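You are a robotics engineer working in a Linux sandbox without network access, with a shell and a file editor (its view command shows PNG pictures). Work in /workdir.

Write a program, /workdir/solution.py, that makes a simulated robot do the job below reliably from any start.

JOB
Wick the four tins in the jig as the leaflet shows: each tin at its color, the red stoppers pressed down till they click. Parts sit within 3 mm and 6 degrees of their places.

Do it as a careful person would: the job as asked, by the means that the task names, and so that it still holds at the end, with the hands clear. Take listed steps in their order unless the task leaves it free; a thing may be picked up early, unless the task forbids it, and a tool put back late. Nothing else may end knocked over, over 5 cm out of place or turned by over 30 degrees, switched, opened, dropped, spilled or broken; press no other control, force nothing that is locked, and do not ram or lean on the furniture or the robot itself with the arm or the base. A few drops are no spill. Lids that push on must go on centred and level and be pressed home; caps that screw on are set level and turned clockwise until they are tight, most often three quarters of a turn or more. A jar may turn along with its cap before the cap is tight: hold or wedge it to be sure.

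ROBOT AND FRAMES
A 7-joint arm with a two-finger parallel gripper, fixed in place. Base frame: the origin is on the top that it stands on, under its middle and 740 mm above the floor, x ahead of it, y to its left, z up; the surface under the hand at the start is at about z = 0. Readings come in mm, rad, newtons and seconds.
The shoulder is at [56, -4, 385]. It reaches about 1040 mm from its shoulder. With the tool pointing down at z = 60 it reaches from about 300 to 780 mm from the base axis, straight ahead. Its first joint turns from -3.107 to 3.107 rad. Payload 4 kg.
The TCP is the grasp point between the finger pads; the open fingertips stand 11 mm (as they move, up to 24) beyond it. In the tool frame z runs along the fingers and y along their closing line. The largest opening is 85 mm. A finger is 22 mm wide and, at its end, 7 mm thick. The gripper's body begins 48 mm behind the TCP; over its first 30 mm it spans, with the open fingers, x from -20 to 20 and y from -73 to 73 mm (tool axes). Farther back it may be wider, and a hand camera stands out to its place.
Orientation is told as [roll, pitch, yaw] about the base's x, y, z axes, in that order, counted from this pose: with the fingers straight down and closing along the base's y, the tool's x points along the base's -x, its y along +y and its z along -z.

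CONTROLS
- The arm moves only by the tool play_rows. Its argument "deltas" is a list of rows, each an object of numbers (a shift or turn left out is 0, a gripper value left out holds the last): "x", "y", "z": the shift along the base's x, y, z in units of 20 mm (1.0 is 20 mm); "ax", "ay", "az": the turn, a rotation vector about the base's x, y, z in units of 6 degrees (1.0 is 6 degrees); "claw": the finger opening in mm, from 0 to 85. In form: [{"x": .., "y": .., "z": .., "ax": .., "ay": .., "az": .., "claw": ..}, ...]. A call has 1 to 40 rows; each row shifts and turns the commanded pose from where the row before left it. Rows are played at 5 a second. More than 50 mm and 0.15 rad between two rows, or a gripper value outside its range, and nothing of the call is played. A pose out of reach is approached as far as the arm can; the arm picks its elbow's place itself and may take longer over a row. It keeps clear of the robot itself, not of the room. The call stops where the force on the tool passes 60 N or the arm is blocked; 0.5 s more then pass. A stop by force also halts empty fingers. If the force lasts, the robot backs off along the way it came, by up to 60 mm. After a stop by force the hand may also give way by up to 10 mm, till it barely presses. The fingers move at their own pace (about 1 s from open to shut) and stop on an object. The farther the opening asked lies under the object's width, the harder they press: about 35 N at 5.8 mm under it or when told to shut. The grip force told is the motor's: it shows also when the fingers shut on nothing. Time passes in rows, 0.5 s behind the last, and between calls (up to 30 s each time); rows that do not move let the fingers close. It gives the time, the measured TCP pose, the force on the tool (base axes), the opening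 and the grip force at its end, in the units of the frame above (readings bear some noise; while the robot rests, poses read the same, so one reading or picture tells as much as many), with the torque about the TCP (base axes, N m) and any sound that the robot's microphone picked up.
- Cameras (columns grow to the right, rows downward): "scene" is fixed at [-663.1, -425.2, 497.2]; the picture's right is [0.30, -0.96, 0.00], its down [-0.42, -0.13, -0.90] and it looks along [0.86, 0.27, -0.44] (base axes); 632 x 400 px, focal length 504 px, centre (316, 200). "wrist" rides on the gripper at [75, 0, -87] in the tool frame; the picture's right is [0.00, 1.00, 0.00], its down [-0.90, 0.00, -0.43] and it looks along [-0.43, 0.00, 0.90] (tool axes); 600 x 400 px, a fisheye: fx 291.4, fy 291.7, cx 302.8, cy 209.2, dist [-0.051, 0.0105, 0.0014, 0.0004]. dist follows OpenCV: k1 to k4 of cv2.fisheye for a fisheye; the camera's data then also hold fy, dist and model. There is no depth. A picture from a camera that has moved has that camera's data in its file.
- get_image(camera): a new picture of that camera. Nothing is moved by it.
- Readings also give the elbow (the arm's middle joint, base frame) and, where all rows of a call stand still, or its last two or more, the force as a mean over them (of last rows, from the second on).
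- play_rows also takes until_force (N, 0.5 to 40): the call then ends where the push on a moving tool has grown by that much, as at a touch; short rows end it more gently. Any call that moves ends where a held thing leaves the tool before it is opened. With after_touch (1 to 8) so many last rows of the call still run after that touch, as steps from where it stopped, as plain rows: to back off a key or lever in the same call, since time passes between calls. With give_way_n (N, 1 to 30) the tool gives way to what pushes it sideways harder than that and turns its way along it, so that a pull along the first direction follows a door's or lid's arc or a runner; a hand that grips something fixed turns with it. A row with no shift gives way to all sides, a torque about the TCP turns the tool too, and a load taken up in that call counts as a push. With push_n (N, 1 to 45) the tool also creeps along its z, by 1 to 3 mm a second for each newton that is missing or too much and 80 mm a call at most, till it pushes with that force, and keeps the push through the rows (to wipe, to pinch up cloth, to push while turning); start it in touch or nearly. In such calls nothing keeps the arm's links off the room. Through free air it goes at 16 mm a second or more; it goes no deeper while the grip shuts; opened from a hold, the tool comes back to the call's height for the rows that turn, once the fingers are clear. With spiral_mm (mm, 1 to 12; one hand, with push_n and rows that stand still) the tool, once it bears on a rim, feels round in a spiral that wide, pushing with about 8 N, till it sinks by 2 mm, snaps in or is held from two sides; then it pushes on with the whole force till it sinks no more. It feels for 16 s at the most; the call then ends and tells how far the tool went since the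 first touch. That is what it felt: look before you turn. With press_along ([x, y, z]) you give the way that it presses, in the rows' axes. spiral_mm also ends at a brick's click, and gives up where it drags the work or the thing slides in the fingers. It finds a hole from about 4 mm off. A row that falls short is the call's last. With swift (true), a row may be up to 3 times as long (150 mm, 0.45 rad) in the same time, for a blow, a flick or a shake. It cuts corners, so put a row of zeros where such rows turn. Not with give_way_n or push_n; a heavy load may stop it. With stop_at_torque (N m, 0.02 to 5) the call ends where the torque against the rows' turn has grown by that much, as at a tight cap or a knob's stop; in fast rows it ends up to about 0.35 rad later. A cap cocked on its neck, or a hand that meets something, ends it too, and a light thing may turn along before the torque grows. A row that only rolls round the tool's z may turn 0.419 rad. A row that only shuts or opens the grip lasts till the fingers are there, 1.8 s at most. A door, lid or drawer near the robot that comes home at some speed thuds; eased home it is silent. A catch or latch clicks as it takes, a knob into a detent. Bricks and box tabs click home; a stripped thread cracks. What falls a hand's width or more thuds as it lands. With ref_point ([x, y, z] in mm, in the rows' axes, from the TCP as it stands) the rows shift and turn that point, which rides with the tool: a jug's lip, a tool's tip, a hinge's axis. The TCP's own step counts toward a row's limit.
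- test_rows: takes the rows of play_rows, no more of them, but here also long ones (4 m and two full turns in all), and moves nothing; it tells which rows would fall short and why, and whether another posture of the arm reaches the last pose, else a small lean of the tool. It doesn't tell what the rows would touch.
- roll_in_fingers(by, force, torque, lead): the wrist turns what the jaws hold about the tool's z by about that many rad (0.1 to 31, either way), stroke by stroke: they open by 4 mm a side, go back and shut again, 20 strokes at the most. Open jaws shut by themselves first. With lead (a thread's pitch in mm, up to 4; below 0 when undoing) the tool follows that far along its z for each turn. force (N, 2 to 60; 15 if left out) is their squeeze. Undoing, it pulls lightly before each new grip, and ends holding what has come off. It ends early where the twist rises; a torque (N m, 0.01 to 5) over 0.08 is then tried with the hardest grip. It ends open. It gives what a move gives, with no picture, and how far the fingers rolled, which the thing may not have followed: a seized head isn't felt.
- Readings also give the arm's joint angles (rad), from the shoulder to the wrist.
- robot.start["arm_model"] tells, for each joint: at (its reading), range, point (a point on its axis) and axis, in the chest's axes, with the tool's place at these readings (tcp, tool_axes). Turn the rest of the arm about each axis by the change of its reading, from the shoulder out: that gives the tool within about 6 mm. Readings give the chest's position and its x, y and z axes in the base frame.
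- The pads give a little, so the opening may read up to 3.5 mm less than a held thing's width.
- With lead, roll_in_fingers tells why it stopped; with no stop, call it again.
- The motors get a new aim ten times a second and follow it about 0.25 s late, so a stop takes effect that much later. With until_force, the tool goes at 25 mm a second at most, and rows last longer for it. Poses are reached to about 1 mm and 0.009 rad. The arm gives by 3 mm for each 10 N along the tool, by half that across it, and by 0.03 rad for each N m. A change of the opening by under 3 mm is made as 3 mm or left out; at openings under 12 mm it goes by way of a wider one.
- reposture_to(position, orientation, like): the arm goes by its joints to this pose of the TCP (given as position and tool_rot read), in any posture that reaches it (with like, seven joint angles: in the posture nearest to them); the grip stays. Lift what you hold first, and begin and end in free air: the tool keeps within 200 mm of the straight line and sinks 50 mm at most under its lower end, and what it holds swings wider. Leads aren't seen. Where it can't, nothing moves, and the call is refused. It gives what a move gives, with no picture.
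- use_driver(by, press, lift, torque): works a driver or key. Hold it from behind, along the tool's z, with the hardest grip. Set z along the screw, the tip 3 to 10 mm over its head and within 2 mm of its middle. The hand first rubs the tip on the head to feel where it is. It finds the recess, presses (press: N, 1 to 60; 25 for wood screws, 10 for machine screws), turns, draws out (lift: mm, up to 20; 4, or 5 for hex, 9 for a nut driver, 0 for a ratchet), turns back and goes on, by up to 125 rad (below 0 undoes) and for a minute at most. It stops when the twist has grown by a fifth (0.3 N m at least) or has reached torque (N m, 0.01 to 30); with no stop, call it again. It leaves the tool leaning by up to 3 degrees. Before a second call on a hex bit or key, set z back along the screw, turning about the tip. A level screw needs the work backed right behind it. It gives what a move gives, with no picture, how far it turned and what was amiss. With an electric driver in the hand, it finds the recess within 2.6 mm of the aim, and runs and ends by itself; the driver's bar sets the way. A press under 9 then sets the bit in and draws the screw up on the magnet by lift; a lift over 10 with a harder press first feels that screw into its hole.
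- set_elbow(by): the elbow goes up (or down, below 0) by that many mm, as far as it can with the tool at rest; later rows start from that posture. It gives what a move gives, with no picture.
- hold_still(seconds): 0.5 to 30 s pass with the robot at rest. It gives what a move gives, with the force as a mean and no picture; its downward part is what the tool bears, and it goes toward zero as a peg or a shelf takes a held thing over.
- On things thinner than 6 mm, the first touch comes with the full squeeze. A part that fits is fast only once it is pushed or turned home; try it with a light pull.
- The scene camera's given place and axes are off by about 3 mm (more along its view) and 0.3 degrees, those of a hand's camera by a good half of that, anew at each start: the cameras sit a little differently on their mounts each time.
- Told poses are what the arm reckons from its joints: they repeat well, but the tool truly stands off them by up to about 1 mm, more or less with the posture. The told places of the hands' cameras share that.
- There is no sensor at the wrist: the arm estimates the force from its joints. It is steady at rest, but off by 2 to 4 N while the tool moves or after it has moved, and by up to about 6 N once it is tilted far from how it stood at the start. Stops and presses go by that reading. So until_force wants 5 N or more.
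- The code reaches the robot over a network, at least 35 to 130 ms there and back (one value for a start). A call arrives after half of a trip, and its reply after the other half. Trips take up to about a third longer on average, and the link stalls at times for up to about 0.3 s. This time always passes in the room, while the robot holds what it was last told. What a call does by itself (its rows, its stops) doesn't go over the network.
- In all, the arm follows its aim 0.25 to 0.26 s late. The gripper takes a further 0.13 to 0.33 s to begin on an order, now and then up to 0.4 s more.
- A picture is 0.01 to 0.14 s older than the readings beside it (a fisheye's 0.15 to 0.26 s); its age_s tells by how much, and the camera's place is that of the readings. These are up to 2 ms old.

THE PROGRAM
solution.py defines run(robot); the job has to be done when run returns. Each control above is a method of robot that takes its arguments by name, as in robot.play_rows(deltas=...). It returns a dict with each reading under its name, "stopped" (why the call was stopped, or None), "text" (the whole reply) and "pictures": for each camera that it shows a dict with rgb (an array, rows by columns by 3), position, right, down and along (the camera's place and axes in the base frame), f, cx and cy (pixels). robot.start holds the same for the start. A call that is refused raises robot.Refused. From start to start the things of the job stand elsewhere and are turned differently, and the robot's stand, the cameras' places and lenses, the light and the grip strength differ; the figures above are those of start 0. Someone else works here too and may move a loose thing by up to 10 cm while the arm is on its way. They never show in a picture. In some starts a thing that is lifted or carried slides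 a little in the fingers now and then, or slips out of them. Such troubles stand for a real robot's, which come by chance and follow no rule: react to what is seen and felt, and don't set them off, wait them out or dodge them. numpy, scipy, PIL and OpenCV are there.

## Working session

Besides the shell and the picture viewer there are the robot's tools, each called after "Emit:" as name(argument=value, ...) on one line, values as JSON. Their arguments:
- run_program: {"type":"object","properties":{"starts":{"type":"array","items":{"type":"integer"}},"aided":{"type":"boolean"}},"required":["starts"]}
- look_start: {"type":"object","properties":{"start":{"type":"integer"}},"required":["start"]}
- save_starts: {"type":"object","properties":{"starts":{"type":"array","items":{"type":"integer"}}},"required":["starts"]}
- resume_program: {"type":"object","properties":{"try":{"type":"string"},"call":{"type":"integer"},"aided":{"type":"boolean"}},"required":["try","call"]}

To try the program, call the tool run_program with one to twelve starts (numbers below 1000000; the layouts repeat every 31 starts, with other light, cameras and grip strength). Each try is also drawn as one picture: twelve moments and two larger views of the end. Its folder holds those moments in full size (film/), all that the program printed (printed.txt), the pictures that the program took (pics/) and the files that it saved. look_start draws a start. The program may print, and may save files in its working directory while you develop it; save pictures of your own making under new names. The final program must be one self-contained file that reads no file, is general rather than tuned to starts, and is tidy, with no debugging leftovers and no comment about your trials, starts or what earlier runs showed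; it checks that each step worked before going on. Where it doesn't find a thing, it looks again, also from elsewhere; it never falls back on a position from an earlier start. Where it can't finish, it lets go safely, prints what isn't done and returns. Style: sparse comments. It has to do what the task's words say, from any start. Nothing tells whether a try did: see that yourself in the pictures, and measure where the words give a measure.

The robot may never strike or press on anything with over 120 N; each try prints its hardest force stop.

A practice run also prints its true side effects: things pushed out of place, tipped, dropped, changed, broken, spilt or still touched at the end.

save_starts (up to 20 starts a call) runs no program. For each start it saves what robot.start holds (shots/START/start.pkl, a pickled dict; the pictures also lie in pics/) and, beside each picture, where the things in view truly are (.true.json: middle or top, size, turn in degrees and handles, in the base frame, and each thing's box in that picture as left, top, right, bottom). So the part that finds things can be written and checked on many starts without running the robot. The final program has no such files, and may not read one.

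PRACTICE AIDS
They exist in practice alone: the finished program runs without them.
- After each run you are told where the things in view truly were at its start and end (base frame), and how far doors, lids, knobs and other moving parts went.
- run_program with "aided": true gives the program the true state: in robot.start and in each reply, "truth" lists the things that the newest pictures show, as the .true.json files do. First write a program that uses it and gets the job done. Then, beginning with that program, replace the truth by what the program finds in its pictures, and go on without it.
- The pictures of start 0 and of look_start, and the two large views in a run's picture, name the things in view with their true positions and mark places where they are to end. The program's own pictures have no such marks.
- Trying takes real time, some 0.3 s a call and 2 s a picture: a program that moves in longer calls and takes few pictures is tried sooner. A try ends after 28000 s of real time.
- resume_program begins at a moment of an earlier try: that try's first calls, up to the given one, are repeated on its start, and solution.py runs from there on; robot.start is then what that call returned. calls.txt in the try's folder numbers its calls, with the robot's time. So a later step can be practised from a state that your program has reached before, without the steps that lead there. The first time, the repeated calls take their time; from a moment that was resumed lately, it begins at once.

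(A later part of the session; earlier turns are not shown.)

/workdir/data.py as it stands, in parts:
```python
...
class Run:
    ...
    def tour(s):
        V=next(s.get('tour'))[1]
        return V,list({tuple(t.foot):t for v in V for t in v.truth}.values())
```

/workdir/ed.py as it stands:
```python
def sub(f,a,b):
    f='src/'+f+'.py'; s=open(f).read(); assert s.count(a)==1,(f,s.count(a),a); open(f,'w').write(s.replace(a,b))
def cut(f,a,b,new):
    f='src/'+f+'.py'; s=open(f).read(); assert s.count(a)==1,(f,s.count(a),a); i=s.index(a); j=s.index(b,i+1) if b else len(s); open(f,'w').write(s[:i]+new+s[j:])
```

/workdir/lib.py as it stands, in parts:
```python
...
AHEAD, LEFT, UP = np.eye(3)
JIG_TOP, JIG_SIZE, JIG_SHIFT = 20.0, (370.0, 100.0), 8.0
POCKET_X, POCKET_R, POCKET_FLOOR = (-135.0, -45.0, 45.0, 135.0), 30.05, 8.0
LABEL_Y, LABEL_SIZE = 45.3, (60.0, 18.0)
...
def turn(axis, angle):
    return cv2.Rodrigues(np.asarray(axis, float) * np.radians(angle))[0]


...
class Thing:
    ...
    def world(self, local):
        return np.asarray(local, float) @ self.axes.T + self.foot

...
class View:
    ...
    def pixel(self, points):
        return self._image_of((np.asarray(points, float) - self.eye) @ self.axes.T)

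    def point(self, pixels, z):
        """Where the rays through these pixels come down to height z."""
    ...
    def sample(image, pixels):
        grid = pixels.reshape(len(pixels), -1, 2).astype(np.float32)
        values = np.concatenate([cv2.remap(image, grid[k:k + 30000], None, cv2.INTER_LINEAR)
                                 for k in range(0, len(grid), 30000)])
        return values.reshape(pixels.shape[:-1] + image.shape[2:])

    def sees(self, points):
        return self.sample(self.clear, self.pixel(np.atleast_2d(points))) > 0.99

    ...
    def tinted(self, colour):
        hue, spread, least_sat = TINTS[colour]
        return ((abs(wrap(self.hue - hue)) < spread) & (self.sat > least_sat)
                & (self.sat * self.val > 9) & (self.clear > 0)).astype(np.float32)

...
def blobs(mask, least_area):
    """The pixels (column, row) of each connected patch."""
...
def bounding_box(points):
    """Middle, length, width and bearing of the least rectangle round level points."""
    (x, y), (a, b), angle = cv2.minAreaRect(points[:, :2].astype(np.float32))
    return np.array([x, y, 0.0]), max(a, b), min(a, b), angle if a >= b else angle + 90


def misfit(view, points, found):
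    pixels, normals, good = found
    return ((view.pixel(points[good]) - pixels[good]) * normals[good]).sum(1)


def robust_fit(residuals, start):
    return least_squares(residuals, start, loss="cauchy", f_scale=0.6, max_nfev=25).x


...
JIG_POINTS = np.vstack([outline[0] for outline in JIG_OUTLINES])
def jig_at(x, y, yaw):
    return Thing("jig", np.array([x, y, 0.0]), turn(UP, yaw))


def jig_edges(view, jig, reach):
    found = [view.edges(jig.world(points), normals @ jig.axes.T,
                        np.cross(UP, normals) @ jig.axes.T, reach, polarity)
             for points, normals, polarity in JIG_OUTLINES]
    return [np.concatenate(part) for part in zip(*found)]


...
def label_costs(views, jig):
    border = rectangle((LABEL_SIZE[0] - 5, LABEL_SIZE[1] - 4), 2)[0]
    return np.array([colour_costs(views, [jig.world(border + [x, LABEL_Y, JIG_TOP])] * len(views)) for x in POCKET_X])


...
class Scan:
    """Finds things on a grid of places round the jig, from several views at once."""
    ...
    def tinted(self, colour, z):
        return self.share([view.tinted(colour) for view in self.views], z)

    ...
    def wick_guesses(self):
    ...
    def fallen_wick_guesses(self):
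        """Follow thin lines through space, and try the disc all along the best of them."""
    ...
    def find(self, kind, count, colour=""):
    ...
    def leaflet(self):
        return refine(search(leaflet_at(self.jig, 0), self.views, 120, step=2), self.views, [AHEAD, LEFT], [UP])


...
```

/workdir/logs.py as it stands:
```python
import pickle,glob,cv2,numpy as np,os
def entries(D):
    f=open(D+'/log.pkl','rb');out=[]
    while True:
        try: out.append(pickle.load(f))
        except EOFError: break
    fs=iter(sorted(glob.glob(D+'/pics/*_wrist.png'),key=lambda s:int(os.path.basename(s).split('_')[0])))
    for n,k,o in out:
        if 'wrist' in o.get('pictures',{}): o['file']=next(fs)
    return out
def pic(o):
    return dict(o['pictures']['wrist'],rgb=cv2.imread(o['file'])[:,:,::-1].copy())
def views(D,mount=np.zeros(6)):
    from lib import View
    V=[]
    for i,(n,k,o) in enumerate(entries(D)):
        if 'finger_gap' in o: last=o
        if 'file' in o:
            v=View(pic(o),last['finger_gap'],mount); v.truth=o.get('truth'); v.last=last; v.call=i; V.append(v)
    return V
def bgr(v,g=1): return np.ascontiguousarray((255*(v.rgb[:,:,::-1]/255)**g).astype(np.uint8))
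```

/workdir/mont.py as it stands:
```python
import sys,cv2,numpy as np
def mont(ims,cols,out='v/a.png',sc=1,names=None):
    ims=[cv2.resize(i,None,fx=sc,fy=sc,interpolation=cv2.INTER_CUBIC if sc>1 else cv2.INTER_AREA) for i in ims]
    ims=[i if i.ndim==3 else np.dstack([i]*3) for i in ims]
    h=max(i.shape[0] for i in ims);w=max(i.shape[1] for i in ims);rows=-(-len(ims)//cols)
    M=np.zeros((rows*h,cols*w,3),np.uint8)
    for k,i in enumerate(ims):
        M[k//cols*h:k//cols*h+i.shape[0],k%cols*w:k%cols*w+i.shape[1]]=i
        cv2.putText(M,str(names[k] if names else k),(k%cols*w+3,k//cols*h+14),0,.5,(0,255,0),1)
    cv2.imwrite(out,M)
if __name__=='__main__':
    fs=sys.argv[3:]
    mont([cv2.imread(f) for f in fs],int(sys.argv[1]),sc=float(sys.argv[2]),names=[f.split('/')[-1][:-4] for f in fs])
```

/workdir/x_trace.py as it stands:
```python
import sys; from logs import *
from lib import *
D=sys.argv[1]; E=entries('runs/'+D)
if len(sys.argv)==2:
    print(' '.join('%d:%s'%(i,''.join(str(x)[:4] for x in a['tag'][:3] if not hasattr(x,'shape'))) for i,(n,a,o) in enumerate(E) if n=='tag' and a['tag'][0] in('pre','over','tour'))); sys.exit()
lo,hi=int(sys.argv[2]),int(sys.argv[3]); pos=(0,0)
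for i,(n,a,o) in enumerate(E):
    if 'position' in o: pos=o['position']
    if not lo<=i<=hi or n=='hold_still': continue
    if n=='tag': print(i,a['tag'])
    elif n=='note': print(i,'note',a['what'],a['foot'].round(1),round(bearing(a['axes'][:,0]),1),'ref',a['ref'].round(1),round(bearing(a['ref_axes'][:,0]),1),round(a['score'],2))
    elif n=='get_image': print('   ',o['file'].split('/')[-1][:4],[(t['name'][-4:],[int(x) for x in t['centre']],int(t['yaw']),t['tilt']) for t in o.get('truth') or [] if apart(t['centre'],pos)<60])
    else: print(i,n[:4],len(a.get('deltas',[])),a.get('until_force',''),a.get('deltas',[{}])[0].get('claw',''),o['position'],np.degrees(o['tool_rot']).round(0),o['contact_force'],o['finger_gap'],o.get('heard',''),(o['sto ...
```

Emit:
run_program(starts=[6,9,11,13,14,15,16,18,19,20,21,23], aided=true)

```text
start 6: the program did not end by itself; ended at 64 s after 38 calls; force stops 0; side effects: none; picture: runs/013_start6/film.png
truly, at the start (base frame, mm): teal tin middle [659.0, 83.0, 21.0], turned -93.0 degrees; waxed wick middle [599.0, -12.0, 37.0], turned 138.0 degrees; wick bar middle [162.0, -18.0, 6.0], turned -47.0 degrees; pink tin middle [498.0, 317.0, 21.0], turned -16.0 degrees; waxed wick middle [595.0, -60.0, 37.0], turned -139.0 degrees; wick bar middle [242.0, -352.0, 6.0], turned 133.0 degrees; yellow tin middle [690.0, 289.0, 21.0], turned 166.0 degrees; waxed wick middle [498.0, 8.0, 37.0], turned 136.0 degrees; wick bar middle [348.0, -360.0, 6.0], turned -175.0 degrees; blue tin middle [472.0, 201.0, 21.0], turned -149.0 degrees; waxed wick middle [459.0, -167.0, 37.0], turned 164.0 degrees; wick bar middle [245.0, -225.0, 6.0], turned -52.0 degrees; red wick stopper middle [375.0, -145.0, 7.0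], turned -121.0 degrees; red wick stopper middle [355.0, -196.0, 7.0], turned -170.0 degrees; red wick stopper middle [325.0, -160.0, 7.0], turned 83.0 degrees; red wick stopper middle [263.0, -184.0, 7.0], turned -134.0 degrees
truly, at the end (base frame, mm): teal tin middle [659.0, 83.0, 21.0], turned -93.0 degrees; waxed wick middle [599.0, -12.0, 37.0], turned 138.0 degrees; wick bar middle [162.0, -18.0, 6.0], turned -47.0 degrees; pink tin middle [498.0, 317.0, 21.0], turned -16.0 degrees; waxed wick middle [595.0, -60.0, 37.0], turned -139.0 degrees; wick bar middle [242.0, -352.0, 6.0], turned 133.0 degrees; yellow tin middle [690.0, 289.0, 21.0], turned 166.0 degrees; waxed wick middle [498.0, 8.0, 37.0], turned 136.0 degrees; wick bar middle [348.0, -360.0, 6.0], turned -175.0 degrees; blue tin middle [472.0, 201.0, 21.0], turned -149.0 degrees; waxed wick middle [459.0, -167.0, 37.0], turned 164.0 degrees; wick bar middle [245.0, -225.0, 6.0], turned -52.0 degrees; red wick stopper middle [375.0, -145.0, 7.0], turned -121.0 degrees; red wick stopper middle [355.0, -196.0, 7.0], turned -170.0 degrees; red wick stopper middle [325.0, -160.0, 7.0], turned 83.0 degrees; red wick stopper middle [263.0, -184.0, 7.0], turned -134.0 degrees

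start 9: the program did not end by itself; ended at 46 s after 32 calls; force stops 0; side effects: none; picture: runs/013_start9/film.png
truly, at the start (base frame, mm): teal tin middle [402.0, 535.0, 21.0], turned -56.0 degrees; waxed wick middle [317.0, 431.0, 25.0], turned 21.0 degrees; wick bar middle [159.0, 229.0, 6.0], turned -69.0 degrees; pink tin middle [290.0, 708.0, 21.0], turned 173.0 degrees; waxed wick middle [457.0, 418.0, 37.0], turned -70.0 degrees; wick bar middle [369.0, 109.0, 6.0], turned -69.0 degrees; yellow tin middle [444.0, 632.0, 21.0], turned -98.0 degrees; waxed wick middle [375.0, 337.0, 41.0], turned -94.0 degrees; wick bar middle [395.0, -11.0, 6.0], turned 107.0 degrees; blue tin middle [192.0, 599.0, 21.0], turned 80.0 degrees; waxed wick middle [441.0, 321.0, 37.0], turned 40.0 degrees; wick bar middle [263.0, 91.0, 6.0], turned 166.0 degrees; red wick stopper middle [333.0, 224.0, 7.0], turned -109.0 degrees; red wick stopper middle [416.0, 208.0, 7.0], turned 88.0 degrees; red wick stopper middle [437.0, 253.0, 7.0], turned 111.0 degrees; red wick stopper middle [436.0, 96.0, 7.0], turned -88.0 degrees
truly, at the end (base frame, mm): teal tin middle [402.0, 535.0, 21.0], turned -56.0 degrees; waxed wick middle [317.0, 431.0, 25.0], turned 21.0 degrees; wick bar middle [159.0, 229.0, 6.0], turned -69.0 degrees; pink tin middle [290.0, 708.0, 21.0], turned 173.0 degrees; waxed wick middle [457.0, 418.0, 37.0], turned -70.0 degrees; wick bar middle [369.0, 109.0, 6.0], turned -69.0 degrees; yellow tin middle [444.0, 632.0, 21.0], turned -98.0 degrees; waxed wick middle [375.0, 337.0, 41.0], turned -94.0 degrees; wick bar middle [395.0, -11.0, 6.0], turned 107.0 degrees; blue tin middle [192.0, 599.0, 21.0], turned 80.0 degrees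; waxed wick middle [441.0, 321.0, 37.0], turned 40.0 degrees; wick bar middle [263.0, 91.0, 6.0], turned 166.0 degrees; red wick stopper middle [333.0, 224.0, 7.0], turned -109.0 degrees; red wick stopper middle [416.0, 208.0, 7.0], turned 88.0 degrees; red wick stopper middle [437.0, 253.0, 7.0], turned 111.0 degrees; red wick stopper middle [436.0, 96.0, 7.0], turned -88.0 degrees

start 11: the program ran to its end; ended at 927 s after 638 calls; force stops 0; side effects: none; picture: runs/013_start11/film.png
truly, at the start (base frame, mm): teal tin middle [330.0, 424.0, 21.0], turned -86.0 degrees; waxed wick middle [409.0, 466.0, 37.0], turned -78.0 degrees; wick bar middle [471.0, -70.0, 6.0], turned 137.0 degrees; pink tin middle [171.0, 637.0, 21.0], turned 159.0 degrees; waxed wick middle [407.0, 267.0, 37.0], turned 111.0 degrees; wick bar middle [306.0, 18.0, 6.0], turned -146.0 degrees; yellow tin middle [370.0, 533.0, 21.0], turned -161.0 degrees; waxed wick middle [286.0, 260.0, 37.0], turned 41.0 degrees; wick bar middle [278.0, -127.0, 6.0], turned -157.0 degrees; blue tin middle [79.0, 494.0, 21.0], turned -128.0 degrees; waxed wick middle [316.0, 208.0, 37.0], turned -80.0 degrees; wick bar middle [150.0, -15.0, 6.0], turned 106.0 degrees; red wick stopper middle [341.0, 91.0, 7.0], turned -59.0 degrees; red wick stopper middle [215.0, 15.0, 7.0], turned -164.0 degrees; red wick stopper middle [401.0, 112.0, 7.0], turned -90.0 degrees; red wick stopper middle [393.0, 48.0, 7.0], turned 174.0 degrees
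truly, at the end (base frame, mm): teal tin middle [232.0, 396.0, 29.0], turned -71.0 degrees; waxed wick middle [233.0, 127.0, 49.0], turned -99.0 degrees; wick bar middle [232.0, 216.0, 51.0], turned -180.0 degrees; pink tin middle [233.0, 306.0, 29.0], turned 139.0 degrees; waxed wick middle [232.0, 216.0, 49.0], turned 121.0 degrees; wick bar middle [233.0, 126.0, 51.0], turned 180.0 degrees; yellow tin middle [232.0, 216.0, 29.0], turned -176.0 degrees; waxed wick middle [286.0, 260.0, 37.0], turned 41.0 degrees; wick bar middle [232.0, 306.0, 51.0], turned 0.0 degrees; blue tin middle [233.0, 126.0, 29.0], turned 172.0 degrees; wick bar middle [150.0, -15.0, 6.0], turned 106.0 degrees; red wick stopper middle [233.0, 127.0, 64.0], turned -27.0 degrees; red wick stopper middle [215.0, 15.0, 7.0], turned -164.0 degrees; red wick stopper middle [232.0, 306.0, 64.0], turned -62.0 degrees; red wick stopper middle [232.0, 216.0, 64.0], turned -143.0 degrees; wick rest middle [348.0, 275.0, 4.0], turned -90.0 degrees
  stock 16 / 16 min 0.44 wick[170. -55.  10.] l88
At the teal tin: no wick was found within reach; looking again.
  stock 9 / 9 min 0.48 wick[170. -56.  11.] l89
At the teal tin: no wick was found within reach; looking again.
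  stock 9 / 9 min 0.47 wick[171. -57.  12.] l90
At the teal tin: no wick was found within reach; looking again.
  stock 9 / 9 min 0.46 wick[171. -56.  11.] l89
At the teal tin: no wick was found within reach; looking again.
  stock 9 / 9 min 0.45 wick[171. -56.  12.] l90
At the teal tin: no wick was found within reach; looking again.
  stock 9 / 9 min 0.48 wick[170. -55.  11.] l89
At the teal tin: no wick was found within reach; looking again.
  stock 9 / 9 min 0.48 wick[170. -56.  10.] l89
  bar dz -3.0 [0. 0.] tilt 0
Not done: wick at pocket 4, bar at pocket 4, stopper at pocket 4

start 13: the program ran to its end; ended at 762 s after 575 calls; force stops 0; side effects: none; picture: runs/013_start13/film.png
truly, at the start (base frame, mm): teal tin middle [358.0, 471.0, 21.0], turned 36.0 degrees; waxed wick middle [344.0, 386.0, 37.0], turned -122.0 degrees; wick bar middle [389.0, -18.0, 6.0], turned 89.0 degrees; pink tin middle [285.0, 590.0, 21.0], turned 176.0 degrees; waxed wick middle [461.0, 303.0, 37.0], turned 140.0 degrees; wick bar middle [322.0, -9.0, 6.0], turned 96.0 degrees; yellow tin middle [518.0, 532.0, 21.0], turned -67.0 degrees; waxed wick middle [454.0, 194.0, 37.0], turned -75.0 degrees; wick bar middle [216.0, -31.0, 6.0], turned -138.0 degrees; blue tin middle [83.0, 479.0, 21.0], turned -29.0 degrees; waxed wick middle [398.0, 200.0, 41.0], turned -90.0 degrees; wick bar middle [385.0, -123.0, 6.0], turned -145.0 degrees; red wick stopper middle [342.0, 197.0, 7.0], turned 7.0 degrees; red wick stopper middle [233.0, 30.0, 7.0], turned -171.0 degrees; red wick stopper middle [384.0, 66.0, 7.0], turned 137.0 degrees; red wick stopper middle [455.0, 71.0, 7.0], turned 34.0 degrees
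truly, at the end (base frame, mm): teal tin middle [284.0, 396.0, 29.0], turned 21.0 degrees; waxed wick middle [282.0, 215.0, 49.0], turned -129.0 degrees; wick bar middle [283.0, 305.0, 51.0], turned 180.0 degrees; pink tin middle [283.0, 305.0, 29.0], turned 153.0 degrees; waxed wick middle [284.0, 396.0, 49.0], turned 166.0 degrees; wick bar middle [282.0, 215.0, 51.0], turned -180.0 degrees; yellow tin middle [282.0, 215.0, 29.0], turned -75.0 degrees; waxed wick middle [283.0, 305.0, 49.0], turned -46.0 degrees; wick bar middle [284.0, 395.0, 51.0], turned -180.0 degrees; blue tin middle [284.0, 126.0, 29.0], turned -90.0 degrees; waxed wick middle [283.0, 126.0, 49.0], turned -90.0 degrees; wick bar middle [283.0, 125.0, 51.0], turned -180.0 degrees; red wick stopper middle [284.0, 396.0, 64.0], turned 40.0 degrees; red wick stopper middle [283.0, 305.0, 64.0], turned -144.0 degrees; red wick stopper middle [283.0, 126.0, 64.0], turned 144.0 degrees; red wick stopper middle [282.0, 215.0, 64.0], turned 60.0 degrees
  stock 16 / 16 min 0.54
  top press True tilt 0
All four tins are wicked.

start 14: the program ran to its end; ended at 823 s after 612 calls; force stops 0; side effects: none; picture: runs/013_start14/film.png
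truly, at the start (base frame, mm): teal tin middle [378.0, 556.0, 21.0], turned -179.0 degrees; waxed wick middle [401.0, 459.0, 37.0], turned -153.0 degrees; wick bar middle [286.0, 68.0, 6.0], turned -98.0 degrees; pink tin middle [227.0, 762.0, 21.0], turned -91.0 degrees; waxed wick middle [390.0, 400.0, 37.0], turned -175.0 degrees; wick bar middle [75.0, 259.0, 6.0], turned 148.0 degrees; yellow tin middle [351.0, 688.0, 21.0], turned -72.0 degrees; waxed wick middle [396.0, 317.0, 37.0], turned -174.0 degrees; wick bar middle [411.0, -27.0, 6.0], turned -145.0 degrees; blue tin middle [93.0, 584.0, 21.0], turned 103.0 degrees; waxed wick middle [320.0, 315.0, 41.0], turned -91.0 degrees; wick bar middle [457.0, 74.0, 6.0], turned 125.0 degrees; red wick stopper middle [352.0, 252.0, 7.0], turned -109.0 degrees; red wick stopper middle [306.0, 225.0, 7.0], turned 153.0 degrees; red wick stopper middle [317.0, 168.0, 7.0], turned -155.0 degrees; red wick stopper middle [373.0, 99.0, 7.0], turned -24.0 degrees
truly, at the end (base frame, mm): teal tin middle [233.0, 495.0, 29.0], turned -163.0 degrees; waxed wick middle [234.0, 225.0, 49.0], turned -163.0 degrees; wick bar middle [233.0, 406.0, 51.0], turned 0.0 degrees; pink tin middle [233.0, 405.0, 29.0], turned -92.0 degrees; waxed wick middle [234.0, 406.0, 49.0], turned -151.0 degrees; wick bar middle [234.0, 495.0, 51.0], turned -180.0 degrees; yellow tin middle [233.0, 316.0, 29.0], turned -80.0 degrees; waxed wick middle [234.0, 316.0, 49.0], turned -161.0 degrees; wick bar middle [234.0, 226.0, 51.0], turned 0.0 degrees; blue tin middle [233.0, 225.0, 29.0], turned 73.0 degrees; waxed wick middle [234.0, 495.0, 49.0], turned -64.0 degrees; wick bar middle [234.0, 315.0, 51.0], turned -180.0 degrees; red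 wick stopper middle [234.0, 316.0, 64.0], turned -98.0 degrees; red wick stopper middle [234.0, 495.0, 64.0], turned -180.0 degrees; red wick stopper middle [234.0, 406.0, 64.0], turned -112.0 degrees; red wick stopper middle [234.0, 225.0, 64.0], turned 6.0 degrees
  stock 16 / 16 min 0.54
  over bar d2.4 s0.51
  post bar d2.8 s0.56
  righting bar [ 1.2 -2.5  0. ] 0 1
  top press True tilt 0
  top press True tilt 0
All four tins are wicked.

start 15: the program ran to its end; ended at 1024 s after 660 calls; force stops 0; side effects: none; picture: runs/013_start15/film.png
truly, at the start (base frame, mm): teal tin middle [362.0, 519.0, 21.0], turned -104.0 degrees; waxed wick middle [428.0, 454.0, 37.0], turned -76.0 degrees; wick bar middle [171.0, 88.0, 6.0], turned 166.0 degrees; pink tin middle [130.0, 666.0, 21.0], turned 101.0 degrees; waxed wick middle [344.0, 371.0, 37.0], turned 56.0 degrees; wick bar middle [296.0, 28.0, 6.0], turned -162.0 degrees; yellow tin middle [337.0, 638.0, 21.0], turned 32.0 degrees; waxed wick middle [336.0, 321.0, 37.0], turned 165.0 degrees; wick bar middle [333.0, -81.0, 6.0], turned 168.0 degrees; blue tin middle [105.0, 417.0, 21.0], turned -113.0 degrees; waxed wick middle [357.0, 268.0, 37.0], turned 169.0 degrees; wick bar middle [167.0, -32.0, 6.0], turned -102.0 degrees; red wick stopper middle [333.0, 208.0, 7.0], turned -110.0 degrees; red wick stopper middle [361.0, 143.0, 7.0], turned -28.0 degrees; red wick stopper middle [434.0, 122.0, 7.0], turned -75.0 degrees; red wick stopper middle [390.0, 79.0, 7.0], turned 178.0 degrees
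truly, at the end (base frame, mm): teal tin middle [283.0, 445.0, 29.0], turned -104.0 degrees; waxed wick middle [284.0, 265.0, 49.0], turned -82.0 degrees; wick bar middle [283.0, 354.0, 51.0], turned 180.0 degrees; pink tin middle [282.0, 355.0, 29.0], turned 79.0 degrees; waxed wick middle [283.0, 175.0, 49.0], turned 34.0 degrees; wick bar middle [284.0, 265.0, 51.0], turned -180.0 degrees; yellow tin middle [283.0, 265.0, 29.0], turned 11.0 degrees; waxed wick middle [284.0, 445.0, 49.0], turned 172.0 degrees; wick bar middle [283.0, 175.0, 51.0], turned 180.0 degrees; blue tin middle [283.0, 175.0, 29.0], turned -164.0 degrees; waxed wick middle [283.0, 354.0, 49.0], turned -178.0 degrees; wick bar middle [283.0, 445.0, 51.0], turned 0.0 degrees; red wick stopper middle [284.0, 445.0, 64.0], turned -67.0 degrees; red wick stopper middle [284.0, 265.0, 64.0], turned -4.0 degrees; red wick stopper middle [283.0, 354.0, 64.0], turned -39.0 degrees; red wick stopper middle [283.0, 175.0, 64.0], turned -157.0 degrees
  stock 16 / 16 min 0.43 wick[-35. 528.  61.] l113
At the teal tin: no wick was found within reach; looking again.
  stock 9 / 9 min 0.44 wick[291. -63.  10.] l91
At the teal tin: no wick was found within reach; looking again.
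  stock 9 / 9 min 0.44 wick[ 516. -145.   17.] l53
  pre wick d4.6 s0.21
At the teal tin: the wick is no longer where it was; looking again.
  stock 9 / 9 min 0.42
All four tins are wicked.

start 16: the program ran to its end; ended at 777 s after 560 calls; force stops 0; side effects: none; picture: runs/013_start16/film.png
truly, at the start (base frame, mm): teal tin middle [481.0, 490.0, 21.0], turned -113.0 degrees; waxed wick middle [335.0, 483.0, 37.0], turned 4.0 degrees; wick bar middle [233.0, -108.0, 6.0], turned -134.0 degrees; pink tin middle [292.0, 585.0, 21.0], turned -85.0 degrees; waxed wick middle [342.0, 299.0, 37.0], turned 57.0 degrees; wick bar middle [472.0, -99.0, 6.0], turned 117.0 degrees; yellow tin middle [507.0, 582.0, 21.0], turned -95.0 degrees; waxed wick middle [360.0, 247.0, 37.0], turned 136.0 degrees; wick bar middle [246.0, -4.0, 6.0], turned -43.0 degrees; blue tin middle [137.0, 385.0, 21.0], turned 160.0 degrees; waxed wick middle [354.0, 186.0, 37.0], turned -23.0 degrees; wick bar middle [342.0, -118.0, 6.0], turned -13.0 degrees; red wick stopper middle [387.0, 128.0, 7.0], turned 72.0 degrees; red wick stopper middle [201.0, 119.0, 7.0], turned -25.0 degrees; red wick stopper middle [377.0, 57.0, 7.0], turned -122.0 degrees; red wick stopper middle [333.0, 95.0, 7.0], turned -156.0 degrees
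truly, at the end (base frame, mm): teal tin middle [283.0, 395.0, 29.0], turned -98.0 degrees; wick bar middle [284.0, 396.0, 51.0], turned -1.0 degrees; pink tin middle [284.0, 305.0, 29.0], turned -107.0 degrees; waxed wick middle [283.0, 395.0, 49.0], turned 76.0 degrees; wick bar middle [284.0, 215.0, 51.0], turned -180.0 degrees; yellow tin middle [283.0, 215.0, 29.0], turned -102.0 degrees; wick bar middle [284.0, 305.0, 51.0], turned 0.0 degrees; blue tin middle [284.0, 126.0, 29.0], turned 115.0 degrees; waxed wick middle [284.0, 306.0, 49.0], turned -8.0 degrees; wick bar middle [284.0, 126.0, 51.0], turned 0.0 degrees; red wick stopper middle [284.0, 126.0, 64.0], turned 80.0 degrees; red wick stopper middle [283.0, 395.0, 64.0], turned -17.0 degrees; red wick stopper middle [284.0, 215.0, 64.0], turned -83.0 degrees; red wick stopper middle [284.0, 306.0, 64.0], turned -113.0 degrees; wick rest middle [398.0, 275.0, 4.0], turned -90.0 degrees; leaflet middle [557.0, 202.0, 133.0], turned -89.0 degrees
  stock 16 / 16 min 0.48
  over wick d1.1 s0.29
All four tins are wicked.

start 18: the program ran to its end; ended at 757 s after 566 calls; force stops 0; side effects: none; picture: runs/013_start18/film.png
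truly, at the start (base frame, mm): teal tin middle [625.0, 165.0, 21.0], turned 36.0 degrees; waxed wick middle [610.0, 36.0, 37.0], turned 128.0 degrees; wick bar middle [379.0, -277.0, 6.0], turned 128.0 degrees; pink tin middle [623.0, 419.0, 21.0], turned 177.0 degrees; waxed wick middle [563.0, -15.0, 37.0], turned 72.0 degrees; wick bar middle [178.0, -217.0, 6.0], turned -61.0 degrees; yellow tin middle [755.0, 144.0, 21.0], turned 118.0 degrees; waxed wick middle [494.0, 1.0, 41.0], turned -135.0 degrees; wick bar middle [233.0, -128.0, 6.0], turned -76.0 degrees; blue tin middle [474.0, 290.0, 21.0], turned 22.0 degrees; waxed wick middle [422.0, 10.0, 37.0], turned 110.0 degrees; wick bar middle [341.0, -351.0, 6.0], turned -119.0 degrees; red wick stopper middle [382.0, -85.0, 7.0], turned 10.0 degrees; red wick stopper middle [343.0, -59.0, 7.0], turned -171.0 degrees; red wick stopper middle [511.0, -67.0, 7.0], turned -35.0 degrees; red wick stopper middle [418.0, -162.0, 7.0], turned 97.0 degrees
truly, at the end (base frame, mm): teal tin middle [515.0, 185.0, 29.0], turned 36.0 degrees; waxed wick middle [451.0, 121.0, 49.0], turned 145.0 degrees; wick bar middle [323.0, -7.0, 51.0], turned 135.0 degrees; pink tin middle [450.0, 121.0, 29.0], turned 154.0 degrees; waxed wick middle [388.0, 58.0, 49.0], turned 88.0 degrees; wick bar middle [450.0, 121.0, 51.0], turned -45.0 degrees; yellow tin middle [388.0, 58.0, 29.0], turned 96.0 degrees; waxed wick middle [324.0, -6.0, 49.0], turned -137.0 degrees; wick bar middle [515.0, 184.0, 51.0], turned -45.0 degrees; blue tin middle [324.0, -6.0, 29.0], turned -15.0 degrees; waxed wick middle [515.0, 184.0, 49.0], turned 131.0 degrees; wick bar middle [387.0, 57.0, 51.0], turned -45.0 degrees; red wick stopper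 middle [324.0, -6.0, 64.0], turned 22.0 degrees; red wick stopper middle [515.0, 184.0, 64.0], turned -126.0 degrees; red wick stopper middle [388.0, 58.0, 64.0], turned -8.0 degrees; red wick stopper middle [451.0, 121.0, 64.0], turned 128.0 degrees
  stock 16 / 16 min 0.53
  top press True tilt 15
All four tins are wicked.

start 19: the program ran to its end; ended at 1236 s after 797 calls; force stops 0; side effects: none; picture: runs/013_start19/film.png
truly, at the start (base frame, mm): teal tin middle [384.0, 484.0, 21.0], turned -161.0 degrees; waxed wick middle [337.0, 385.0, 37.0], turned 160.0 degrees; wick bar middle [335.0, -101.0, 6.0], turned 41.0 degrees; pink tin middle [325.0, 687.0, 21.0], turned -125.0 degrees; waxed wick middle [446.0, 406.0, 37.0], turned -136.0 degrees; wick bar middle [553.0, -22.0, 6.0], turned -81.0 degrees; yellow tin middle [478.0, 582.0, 21.0], turned 133.0 degrees; waxed wick middle [339.0, 281.0, 37.0], turned -122.0 degrees; wick bar middle [469.0, -9.0, 6.0], turned 22.0 degrees; blue tin middle [165.0, 556.0, 21.0], turned 112.0 degrees; waxed wick middle [341.0, 193.0, 37.0], turned 40.0 degrees; wick bar middle [152.0, 123.0, 6.0], turned -98.0 degrees; red wick stopper middle [341.0, 121.0, 7.0], turned 128.0 degrees; red wick stopper middle [238.0, 40.0, 7.0], turned -25.0 degrees; red wick stopper middle [453.0, 209.0, 7.0], turned 73.0 degrees; red wick stopper middle [367.0, 16.0, 7.0], turned -124.0 degrees
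truly, at the end (base frame, mm): teal tin middle [282.0, 395.0, 29.0], turned -168.0 degrees; waxed wick middle [285.0, 305.0, 49.0], turned 160.0 degrees; wick bar middle [285.0, 125.0, 51.0], turned 0.0 degrees; pink tin middle [283.0, 305.0, 29.0], turned -172.0 degrees; waxed wick middle [285.0, 125.0, 49.0], turned -149.0 degrees; wick bar middle [284.0, 305.0, 51.0], turned 0.0 degrees; yellow tin middle [283.0, 215.0, 29.0], turned 111.0 degrees; waxed wick middle [339.0, 281.0, 37.0], turned -122.0 degrees; wick bar middle [282.0, 215.0, 51.0], turned 180.0 degrees; blue tin middle [284.0, 125.0, 29.0], turned 60.0 degrees; waxed wick middle [282.0, 215.0, 49.0], turned 56.0 degrees; wick bar middle [152.0, 123.0, 6.0], turned -98.0 degrees; red wick stopper middle [285.0, 305.0, 64.0], turned 157.0 degrees; red wick stopper middle [238.0, 40.0, 7.0], turned -25.0 degrees; red wick stopper middle [282.0, 215.0, 64.0], turned 91.0 degrees; red wick stopper middle [285.0, 125.0, 64.0], turned -92.0 degrees
  stock 15 / 16 min 0.51
  stock 16 / 16 min 0.51
  over tin d3.1 s0.41
At the pink tin: the tin slid in the fingers; looking again.
  stock 14 / 14 min 0.47 wick[-53. 509.  45.] l112
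  tin dz 6.3 [0. 0.] tilt 0
  tin dz 5.7 [0. 0.] tilt 0
  over tin d2.2 s0.45
  tin dz 6.7 [0. 0.] tilt 0
  tin dz 6.6 [0. 0.] tilt 0
At the teal tin: no wick was found within reach; looking again.
  stock 9 / 9 min 0.48 wick[-51. 506.  47.] l112
At the teal tin: no wick was found within reach; looking again.
  stock 9 / 9 min 0.48 wick[-81. 545.  27.] l67
  pre wick d5.3 s0.03
At the teal tin: the wick is no longer where it was; looking again.
  stock 9 / 9 min 0.48 wick[-77. 543.  29.] l67
  pre wick d5.2 s0.02
At the teal tin: the wick is no longer where it was; looking again.
  stock 9 / 9 min 0.48 wick[-77. 539.  30.] l67
  pre wick d9.5 s0.03
At the teal tin: the wick is no longer where it was; looking again.
  stock 9 / 9 min 0.51 wick[-82. 543.  26.] l67
  pre wick d8.0 s0.04
At the teal tin: the wick is no longer where it was; looking again.
  stock 9 / 9 min 0.50 wick[-80. 543.  27.] l67
  over stopper d1.2 s0.28
  stopper dz 2.1 [0. 0.] tilt 12
Not done: wick at pocket 4, bar at pocket 4, stopper at pocket 4

start 20: the program ran to its end; ended at 66 s after 30 calls; force stops 0; side effects: none; picture: runs/013_start20/film.png
truly, at the start (base frame, mm): teal tin middle [422.0, 390.0, 21.0], turned -78.0 degrees; waxed wick middle [357.0, 383.0, 37.0], turned -118.0 degrees; wick bar middle [172.0, 68.0, 6.0], turned -173.0 degrees; pink tin middle [128.0, 553.0, 21.0], turned -70.0 degrees; waxed wick middle [337.0, 241.0, 37.0], turned -57.0 degrees; wick bar middle [136.0, -144.0, 6.0], turned 161.0 degrees; yellow tin middle [392.0, 523.0, 21.0], turned -26.0 degrees; waxed wick middle [459.0, 188.0, 37.0], turned -13.0 degrees; wick bar middle [320.0, -104.0, 6.0], turned 109.0 degrees; blue tin middle [241.0, 469.0, 21.0], turned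 -162.0 degrees; waxed wick middle [426.0, 108.0, 37.0], turned -164.0 degrees; wick bar middle [455.0, -110.0, 6.0], turned 121.0 degrees; red wick stopper middle [342.0, 152.0, 7.0], turned -114.0 degrees; red wick stopper middle [326.0, 5.0, 7.0], turned 111.0 degrees; red wick stopper middle [391.0, 73.0, 7.0], turned -107.0 degrees; red wick stopper middle [414.0, -3.0, 7.0], turned 77.0 degrees
truly, at the end (base frame, mm): teal tin middle [422.0, 390.0, 21.0], turned -78.0 degrees; waxed wick middle [357.0, 383.0, 37.0], turned -118.0 degrees; wick bar middle [172.0, 68.0, 6.0], turned -173.0 degrees; pink tin middle [128.0, 553.0, 21.0], turned -70.0 degrees; waxed wick middle [337.0, 241.0, 37.0], turned -57.0 degrees; wick bar middle [136.0, -144.0, 6.0], turned 161.0 degrees; yellow tin middle [392.0, 523.0, 21.0], turned -26.0 degrees; waxed wick middle [459.0, 188.0, 37.0], turned -13.0 degrees; wick bar middle [320.0, -104.0, 6.0], turned 109.0 degrees; blue tin middle [241.0, 469.0, 21.0], turned -162.0 degrees; waxed wick middle [426.0, 108.0, 37.0], turned -164.0 degrees; wick bar middle [455.0, -110.0, 6.0], turned 121.0 degrees; red wick stopper middle [342.0, 152.0, 7.0], turned -114.0 degrees; red wick stopper middle [326.0, 5.0, 7.0], turned 111.0 degrees; red wick stopper middle [391.0, 73.0, 7.0], turned -107.0 degrees; red wick stopper middle [414.0, -3.0, 7.0], turned 77.0 degrees
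Stopped: the jig was not found
Not done: tin at pocket 1, tin at pocket 2, tin at pocket 3, tin at pocket 4, wick at pocket 1, wick at pocket 2, wick at pocket 3, wick at pocket 4, bar at pocket 1, bar at pocket 2, bar at pocket 3, bar at pocket 4, stopper at pocket 1, stopper at pocket 2, stopper at pocket 3, stopper at pocket 4

start 21: the program ran to its end; ended at 814 s after 619 calls; force stops 0; side effects: none; picture: runs/013_start21/film.png
truly, at the start (base frame, mm): teal tin middle [413.0, 532.0, 21.0], turned 141.0 degrees; waxed wick middle [365.0, 452.0, 37.0], turned 55.0 degrees; wick bar middle [100.0, 248.0, 6.0], turned -7.0 degrees; pink tin middle [328.0, 753.0, 21.0], turned -53.0 degrees; waxed wick middle [448.0, 415.0, 37.0], turned -4.0 degrees; wick bar middle [455.0, -24.0, 6.0], turned 87.0 degrees; yellow tin middle [338.0, 636.0, 21.0], turned -141.0 degrees; waxed wick middle [360.0, 311.0, 37.0], turned -174.0 degrees; wick bar middle [253.0, 39.0, 6.0], turned 117.0 degrees; blue tin middle [145.0, 526.0, 21.0], turned -48.0 degrees; waxed wick middle [455.0, 317.0, 37.0], turned -140.0 degrees; wick bar middle [365.0, 71.0, 6.0], turned -82.0 degrees; red wick stopper middle [360.0, 211.0, 7.0], turned -88.0 degrees; red wick stopper middle [394.0, 157.0, 7.0], turned -68.0 degrees; red wick stopper middle [429.0, 230.0, 7.0], turned -106.0 degrees; red wick stopper middle [449.0, 171.0, 7.0], turned -141.0 degrees
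truly, at the end (base frame, mm): teal tin middle [283.0, 496.0, 29.0], turned 156.0 degrees; waxed wick middle [284.0, 495.0, 49.0], turned 63.0 degrees; wick bar middle [284.0, 495.0, 51.0], turned -1.0 degrees; pink tin middle [283.0, 404.0, 29.0], turned -61.0 degrees; waxed wick middle [284.0, 405.0, 49.0], turned 10.0 degrees; wick bar middle [283.0, 315.0, 51.0], turned 180.0 degrees; yellow tin middle [283.0, 315.0, 29.0], turned -148.0 degrees; waxed wick middle [284.0, 225.0, 49.0], turned -174.0 degrees; wick bar middle [283.0, 405.0, 51.0], turned -180.0 degrees; blue tin middle [284.0, 225.0, 29.0], turned -93.0 degrees; waxed wick middle [283.0, 316.0, 49.0], turned -116.0 degrees; wick bar middle [284.0, 225.0, 51.0], turned -1.0 degrees; red wick stopper middle [284.0, 405.0, 64.0], turned -60.0 degrees; red wick stopper middle [284.0, 225.0, 64.0], turned -45.0 degrees; red wick stopper middle [283.0, 316.0, 64.0], turned -99.0 degrees; red wick stopper middle [284.0, 495.0, 64.0], turned -110.0 degrees
  stock 16 / 16 min 0.52
  at tin d6.2 s0.03
At the blue tin: the tin is no longer where it was; looking again.
  stock 16 / 16 min 0.53
  over bar d2.6 s0.52
  top press True tilt 0
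All four tins are wicked.

start 23: the program ran to its end; ended at 968 s after 649 calls; force stops 0; side effects: none; picture: runs/013_start23/film.png
truly, at the start (base frame, mm): teal tin middle [351.0, 566.0, 21.0], turned -77.0 degrees; waxed wick middle [392.0, 488.0, 37.0], turned 152.0 degrees; wick bar middle [425.0, 67.0, 6.0], turned 38.0 degrees; pink tin middle [117.0, 735.0, 21.0], turned 160.0 degrees; waxed wick middle [292.0, 381.0, 37.0], turned 34.0 degrees; wick bar middle [158.0, 33.0, 6.0], turned 126.0 degrees; yellow tin middle [409.0, 664.0, 21.0], turned -67.0 degrees; waxed wick middle [385.0, 271.0, 37.0], turned 169.0 degrees; wick bar middle [255.0, 103.0, 6.0], turned 60.0 degrees; blue tin middle [225.0, 636.0, 21.0], turned 43.0 degrees; waxed wick middle [347.0, 316.0, 41.0], turned -89.0 degrees; wick bar middle [295.0, -15.0, 6.0], turned -58.0 degrees; red wick stopper middle [283.0, 242.0, 7.0], turned 25.0 degrees; red wick stopper middle [328.0, 187.0, 7.0], turned -12.0 degrees; red wick stopper middle [384.0, 228.0, 7.0], turned -177.0 degrees; red wick stopper middle [337.0, 268.0, 7.0], turned -91.0 degrees
truly, at the end (base frame, mm): teal tin middle [233.0, 495.0, 29.0], turned -62.0 degrees; waxed wick middle [234.0, 495.0, 49.0], turned 177.0 degrees; wick bar middle [234.0, 225.0, 51.0], turned 0.0 degrees; pink tin middle [233.0, 405.0, 29.0], turned 123.0 degrees; waxed wick middle [234.0, 225.0, 49.0], turned 34.0 degrees; wick bar middle [233.0, 495.0, 51.0], turned -180.0 degrees; yellow tin middle [233.0, 316.0, 29.0], turned -51.0 degrees; waxed wick middle [234.0, 316.0, 49.0], turned -167.0 degrees; wick bar middle [233.0, 315.0, 51.0], turned -180.0 degrees; blue tin middle [233.0, 225.0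, 29.0], turned 13.0 degrees; waxed wick middle [233.0, 406.0, 49.0], turned -78.0 degrees; wick bar middle [233.0, 406.0, 51.0], turned 0.0 degrees; red wick stopper middle [234.0, 495.0, 64.0], turned 68.0 degrees; red wick stopper middle [234.0, 225.0, 64.0], turned 12.0 degrees; red wick stopper middle [233.0, 406.0, 64.0], turned -157.0 degrees; red wick stopper middle [234.0, 316.0, 64.0], turned -84.0 degrees
  stock 16 / 16 min 0.44
  tin dz 6.7 [0. 0.] tilt -8
  way [7]
  way [7, 7]
  over bar d6.5 s0.39
At the teal tin: the bar slid in the fingers; looking again.
  stock 5 / 5 min 0.58
  top press True tilt 0
  top press True tilt 0
All four tins are wicked.
```

```bash
cd /workdir
ls runs/013_start6; cat runs/013_start6/printed.txt; tail -3 runs/013_start6/calls.txt; df -h /workdir | tail -1; du -sh runs; free -m; cat /sys/fs/cgroup/memory.max /sys/fs/cgroup/memory.peak /sys/fs/cgroup/memory.events 2>&1; /usr/bin/time -v python3 x_scan.py 013_start11 2>&1 | egrep "start|Maximum res"; python3 mont.py 4 0.55 runs/013_start20/pics/*wrist.png
```

```text
calls.txt
film
film.png
log.pkl
pics
printed.txt
solution.py
36 63.2 s reposture_to
37 64.3 s hold_still
38 64.3 s get_image
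/dev/vda        252G  2.9G   79G   4% /
1.5G	runs
               total        used        free      shared  buff/cache   available
Mem:            3984         355        3565          13         290        3629
Swap:              0           0           0
cat: /sys/fs/cgroup/memory.max: No such file or directory
cat: /sys/fs/cgroup/memory.peak: No such file or directory
cat: /sys/fs/cgroup/memory.events: No such file or directory
```

View /workdir/v/a.png

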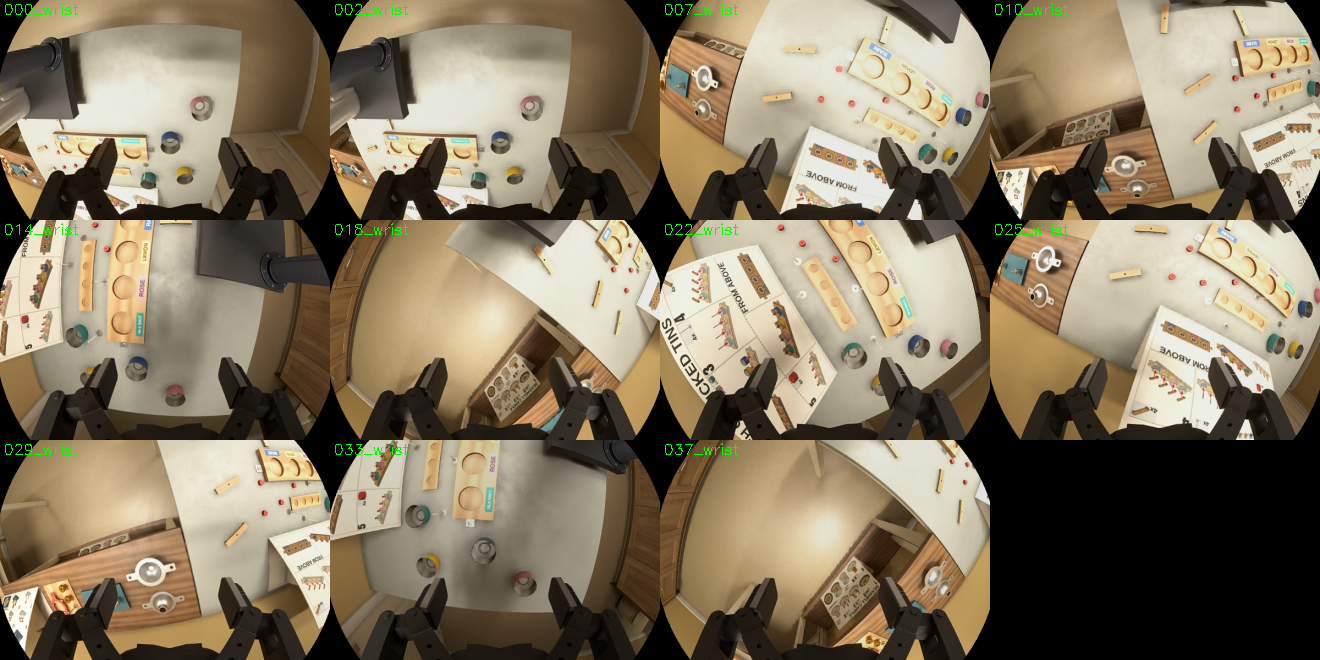

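```bash
cd /workdir && dmesg 2>/dev/null | tail -5; cat > x1.py <<'E'
from data import *
V=views('runs/013_start20')
board = np.array([[x, y, JIG_TOP] for x in range(-175, 176, 10) for y in (-34, -10, 14)])
for i,view in enumerate(V):
    wood=view.tinted('wood')
    for name in ("blue", "teal"):
        mask = cv2.morphologyEx(view.tinted(name), cv2.MORPH_CLOSE, np.ones((5, 5)))
        for pixels in blobs(mask, 80):
            middle, length, width, angle = bounding_box(view.point(pixels, JIG_TOP))
            if width>32 or length<40: continue
            best=None
            for yaw, x in itertools.product((angle, angle + 180), POCKET_X):
                pose = np.r_[(middle - turn(UP, yaw) @ [x, LABEL_Y, 0])[:2], yaw]
                points = jig_at(*pose).world(board)
                q = view.sample(wood, view.pixel(points)).reshape(4, -1).mean(1)
                if view.sees(points).mean()<.3: continue
                for reach in (9, 6, 4, 2.5):
                    found = jig_edges(view, jig_at(*pose), reach)
                    pose = robust_fit(lambda p: misfit(view, jig_at(*p).world(JIG_POINTS), found), pose)
                jig = jig_at(*pose)
                score = (abs(misfit(view, jig.world(JIG_POINTS), found)) < 1).sum() / len(JIG_POINTS)
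                if not best or score>best[0]: best=(round(score,2),pose.round(),q.round(2),view.sees(points).mean().round(2),np.diag(label_costs([view],jig)).round())
            print(i,name,round(length),round(width),*(best or []))
E
python3 x1.py; cat > x2.py <<'E'
import resource,time
def mem(w): print(w,resource.getrusage(0).ru_maxrss//1024,'MB',round(time.process_time(),1))
from data import *; mem('imp')
r=Run('013_start11'); V,T=r.tour(); mem('views')
S=Scan(V,r.jig,[r.jig]); S.leaflet(); mem('leaf'); S.find('rest',1); mem('rest'); S.find('tin',1,'blue'); mem('tin'); S.find('bar',4); mem('bar'); S.wick_guesses(); mem('wick'); S.fallen_wick_guesses(); mem('fallen')
E
python3 x2.py
```

```text
0 blue 52 32 0.18 [274. 338.  97.] [0.04 0.32 0.54 0.2 ] 0.64 [150. 105. 155.  59.]
0 blue 60 18 0.43 [281. 213.  90.] [0.38 0.21 0.07 0.89] 0.52 [ 13.  27. 180.  11.]
0 teal 61 20 0.37 [279. 213.  89.] [0.64 0.33 0.05 0.87] 0.57 [ 10.   9. 180.  11.]
1 blue 60 18 0.44 [281. 213.  90.] [0.39 0.21 0.07 0.88] 0.52 [ 10.  38. 180.  12.]
1 teal 61 20 0.44 [281. 213.  90.] [0.65 0.33 0.05 0.87] 0.58 [ 10.  36. 180.  12.]
2 blue 60 19 0.72 [284. 209.  90.] [0.06 0.3  0.57 0.91] 1.0 [  8. 107. 105.   8.]
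2 teal 62 20 0.72 [284. 209.  90.] [0.12 0.33 0.54 0.92] 1.0 [  8. 106. 105.   8.]
3 blue 60 18 0.6 [282. 208.  90.] [1.   1.   1.   0.49] 0.86 [  4.  16.  39. 180.]
4 blue 69 26 0.12 [-200.  261.  305.] [1.   1.   0.88 0.  ] 1.0 [161.  18.  59.  60.]
4 blue 52 31 0.14 [375. 446. 163.] [0.15 0.07 0.   0.16] 0.79 [144.  31. 145.  47.]
4 teal 58 17 0.62 [282. 213.  90.] [0.44 1.   1.   1.  ] 0.86 [ 2. 22. 17.  4.]
5 blue 62 20 0.2 [283. -65.  91.] [0.   0.24 0.19 0.27] 1.0 [ 15. 160. 123.  42.]
6 teal 61 19 0.65 [285. 211.  90.] [0.59 1.   0.77 1.  ] 0.9 [ 5. 16. 74.  7.]
6 teal 51 25 0.18 [379. 409. 172.] [0.13 0.12 0.   0.07] 0.93 [145. 126.  61. 120.]
7 blue 60 19 0.69 [285. 209.  90.] [0.21 0.38 0.66 0.96] 1.0 [  8.  57. 112.   6.]
7 teal 62 21 0.69 [285. 209.  90.] [0.25 0.35 0.64 0.96] 1.0 [  8.  57. 112.   6.]
8 blue 60 18 0.34 [283. 207.  90.] [0.98 0.91 0.04 0.  ] 0.48 [  5.  17. 180. 180.]
9 teal 60 19 0.42 [282. 393.  90.] [0.87 1.   0.09 0.  ] 1.0 [ 11. 129.  42. 135.]
9 teal 51 27 0.13 [446. 349. 100.] [0.04 0.   0.09 0.07] 1.0 [  6.   4. 153. 159.]
10 blue 58 30 0.23 [ 448. -311.  183.] [0.83 0.71 1.   0.89] 1.0 [ 19. 172.  52. 142.]
imp 90 MB 0.5
views 243 MB 1.1
leaf 690 MB 7.2
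rest 690 MB 7.7
tin 690 MB 8.1
bar 690 MB 9.5
wick 690 MB 14.2
fallen 690 MB 20.0
```

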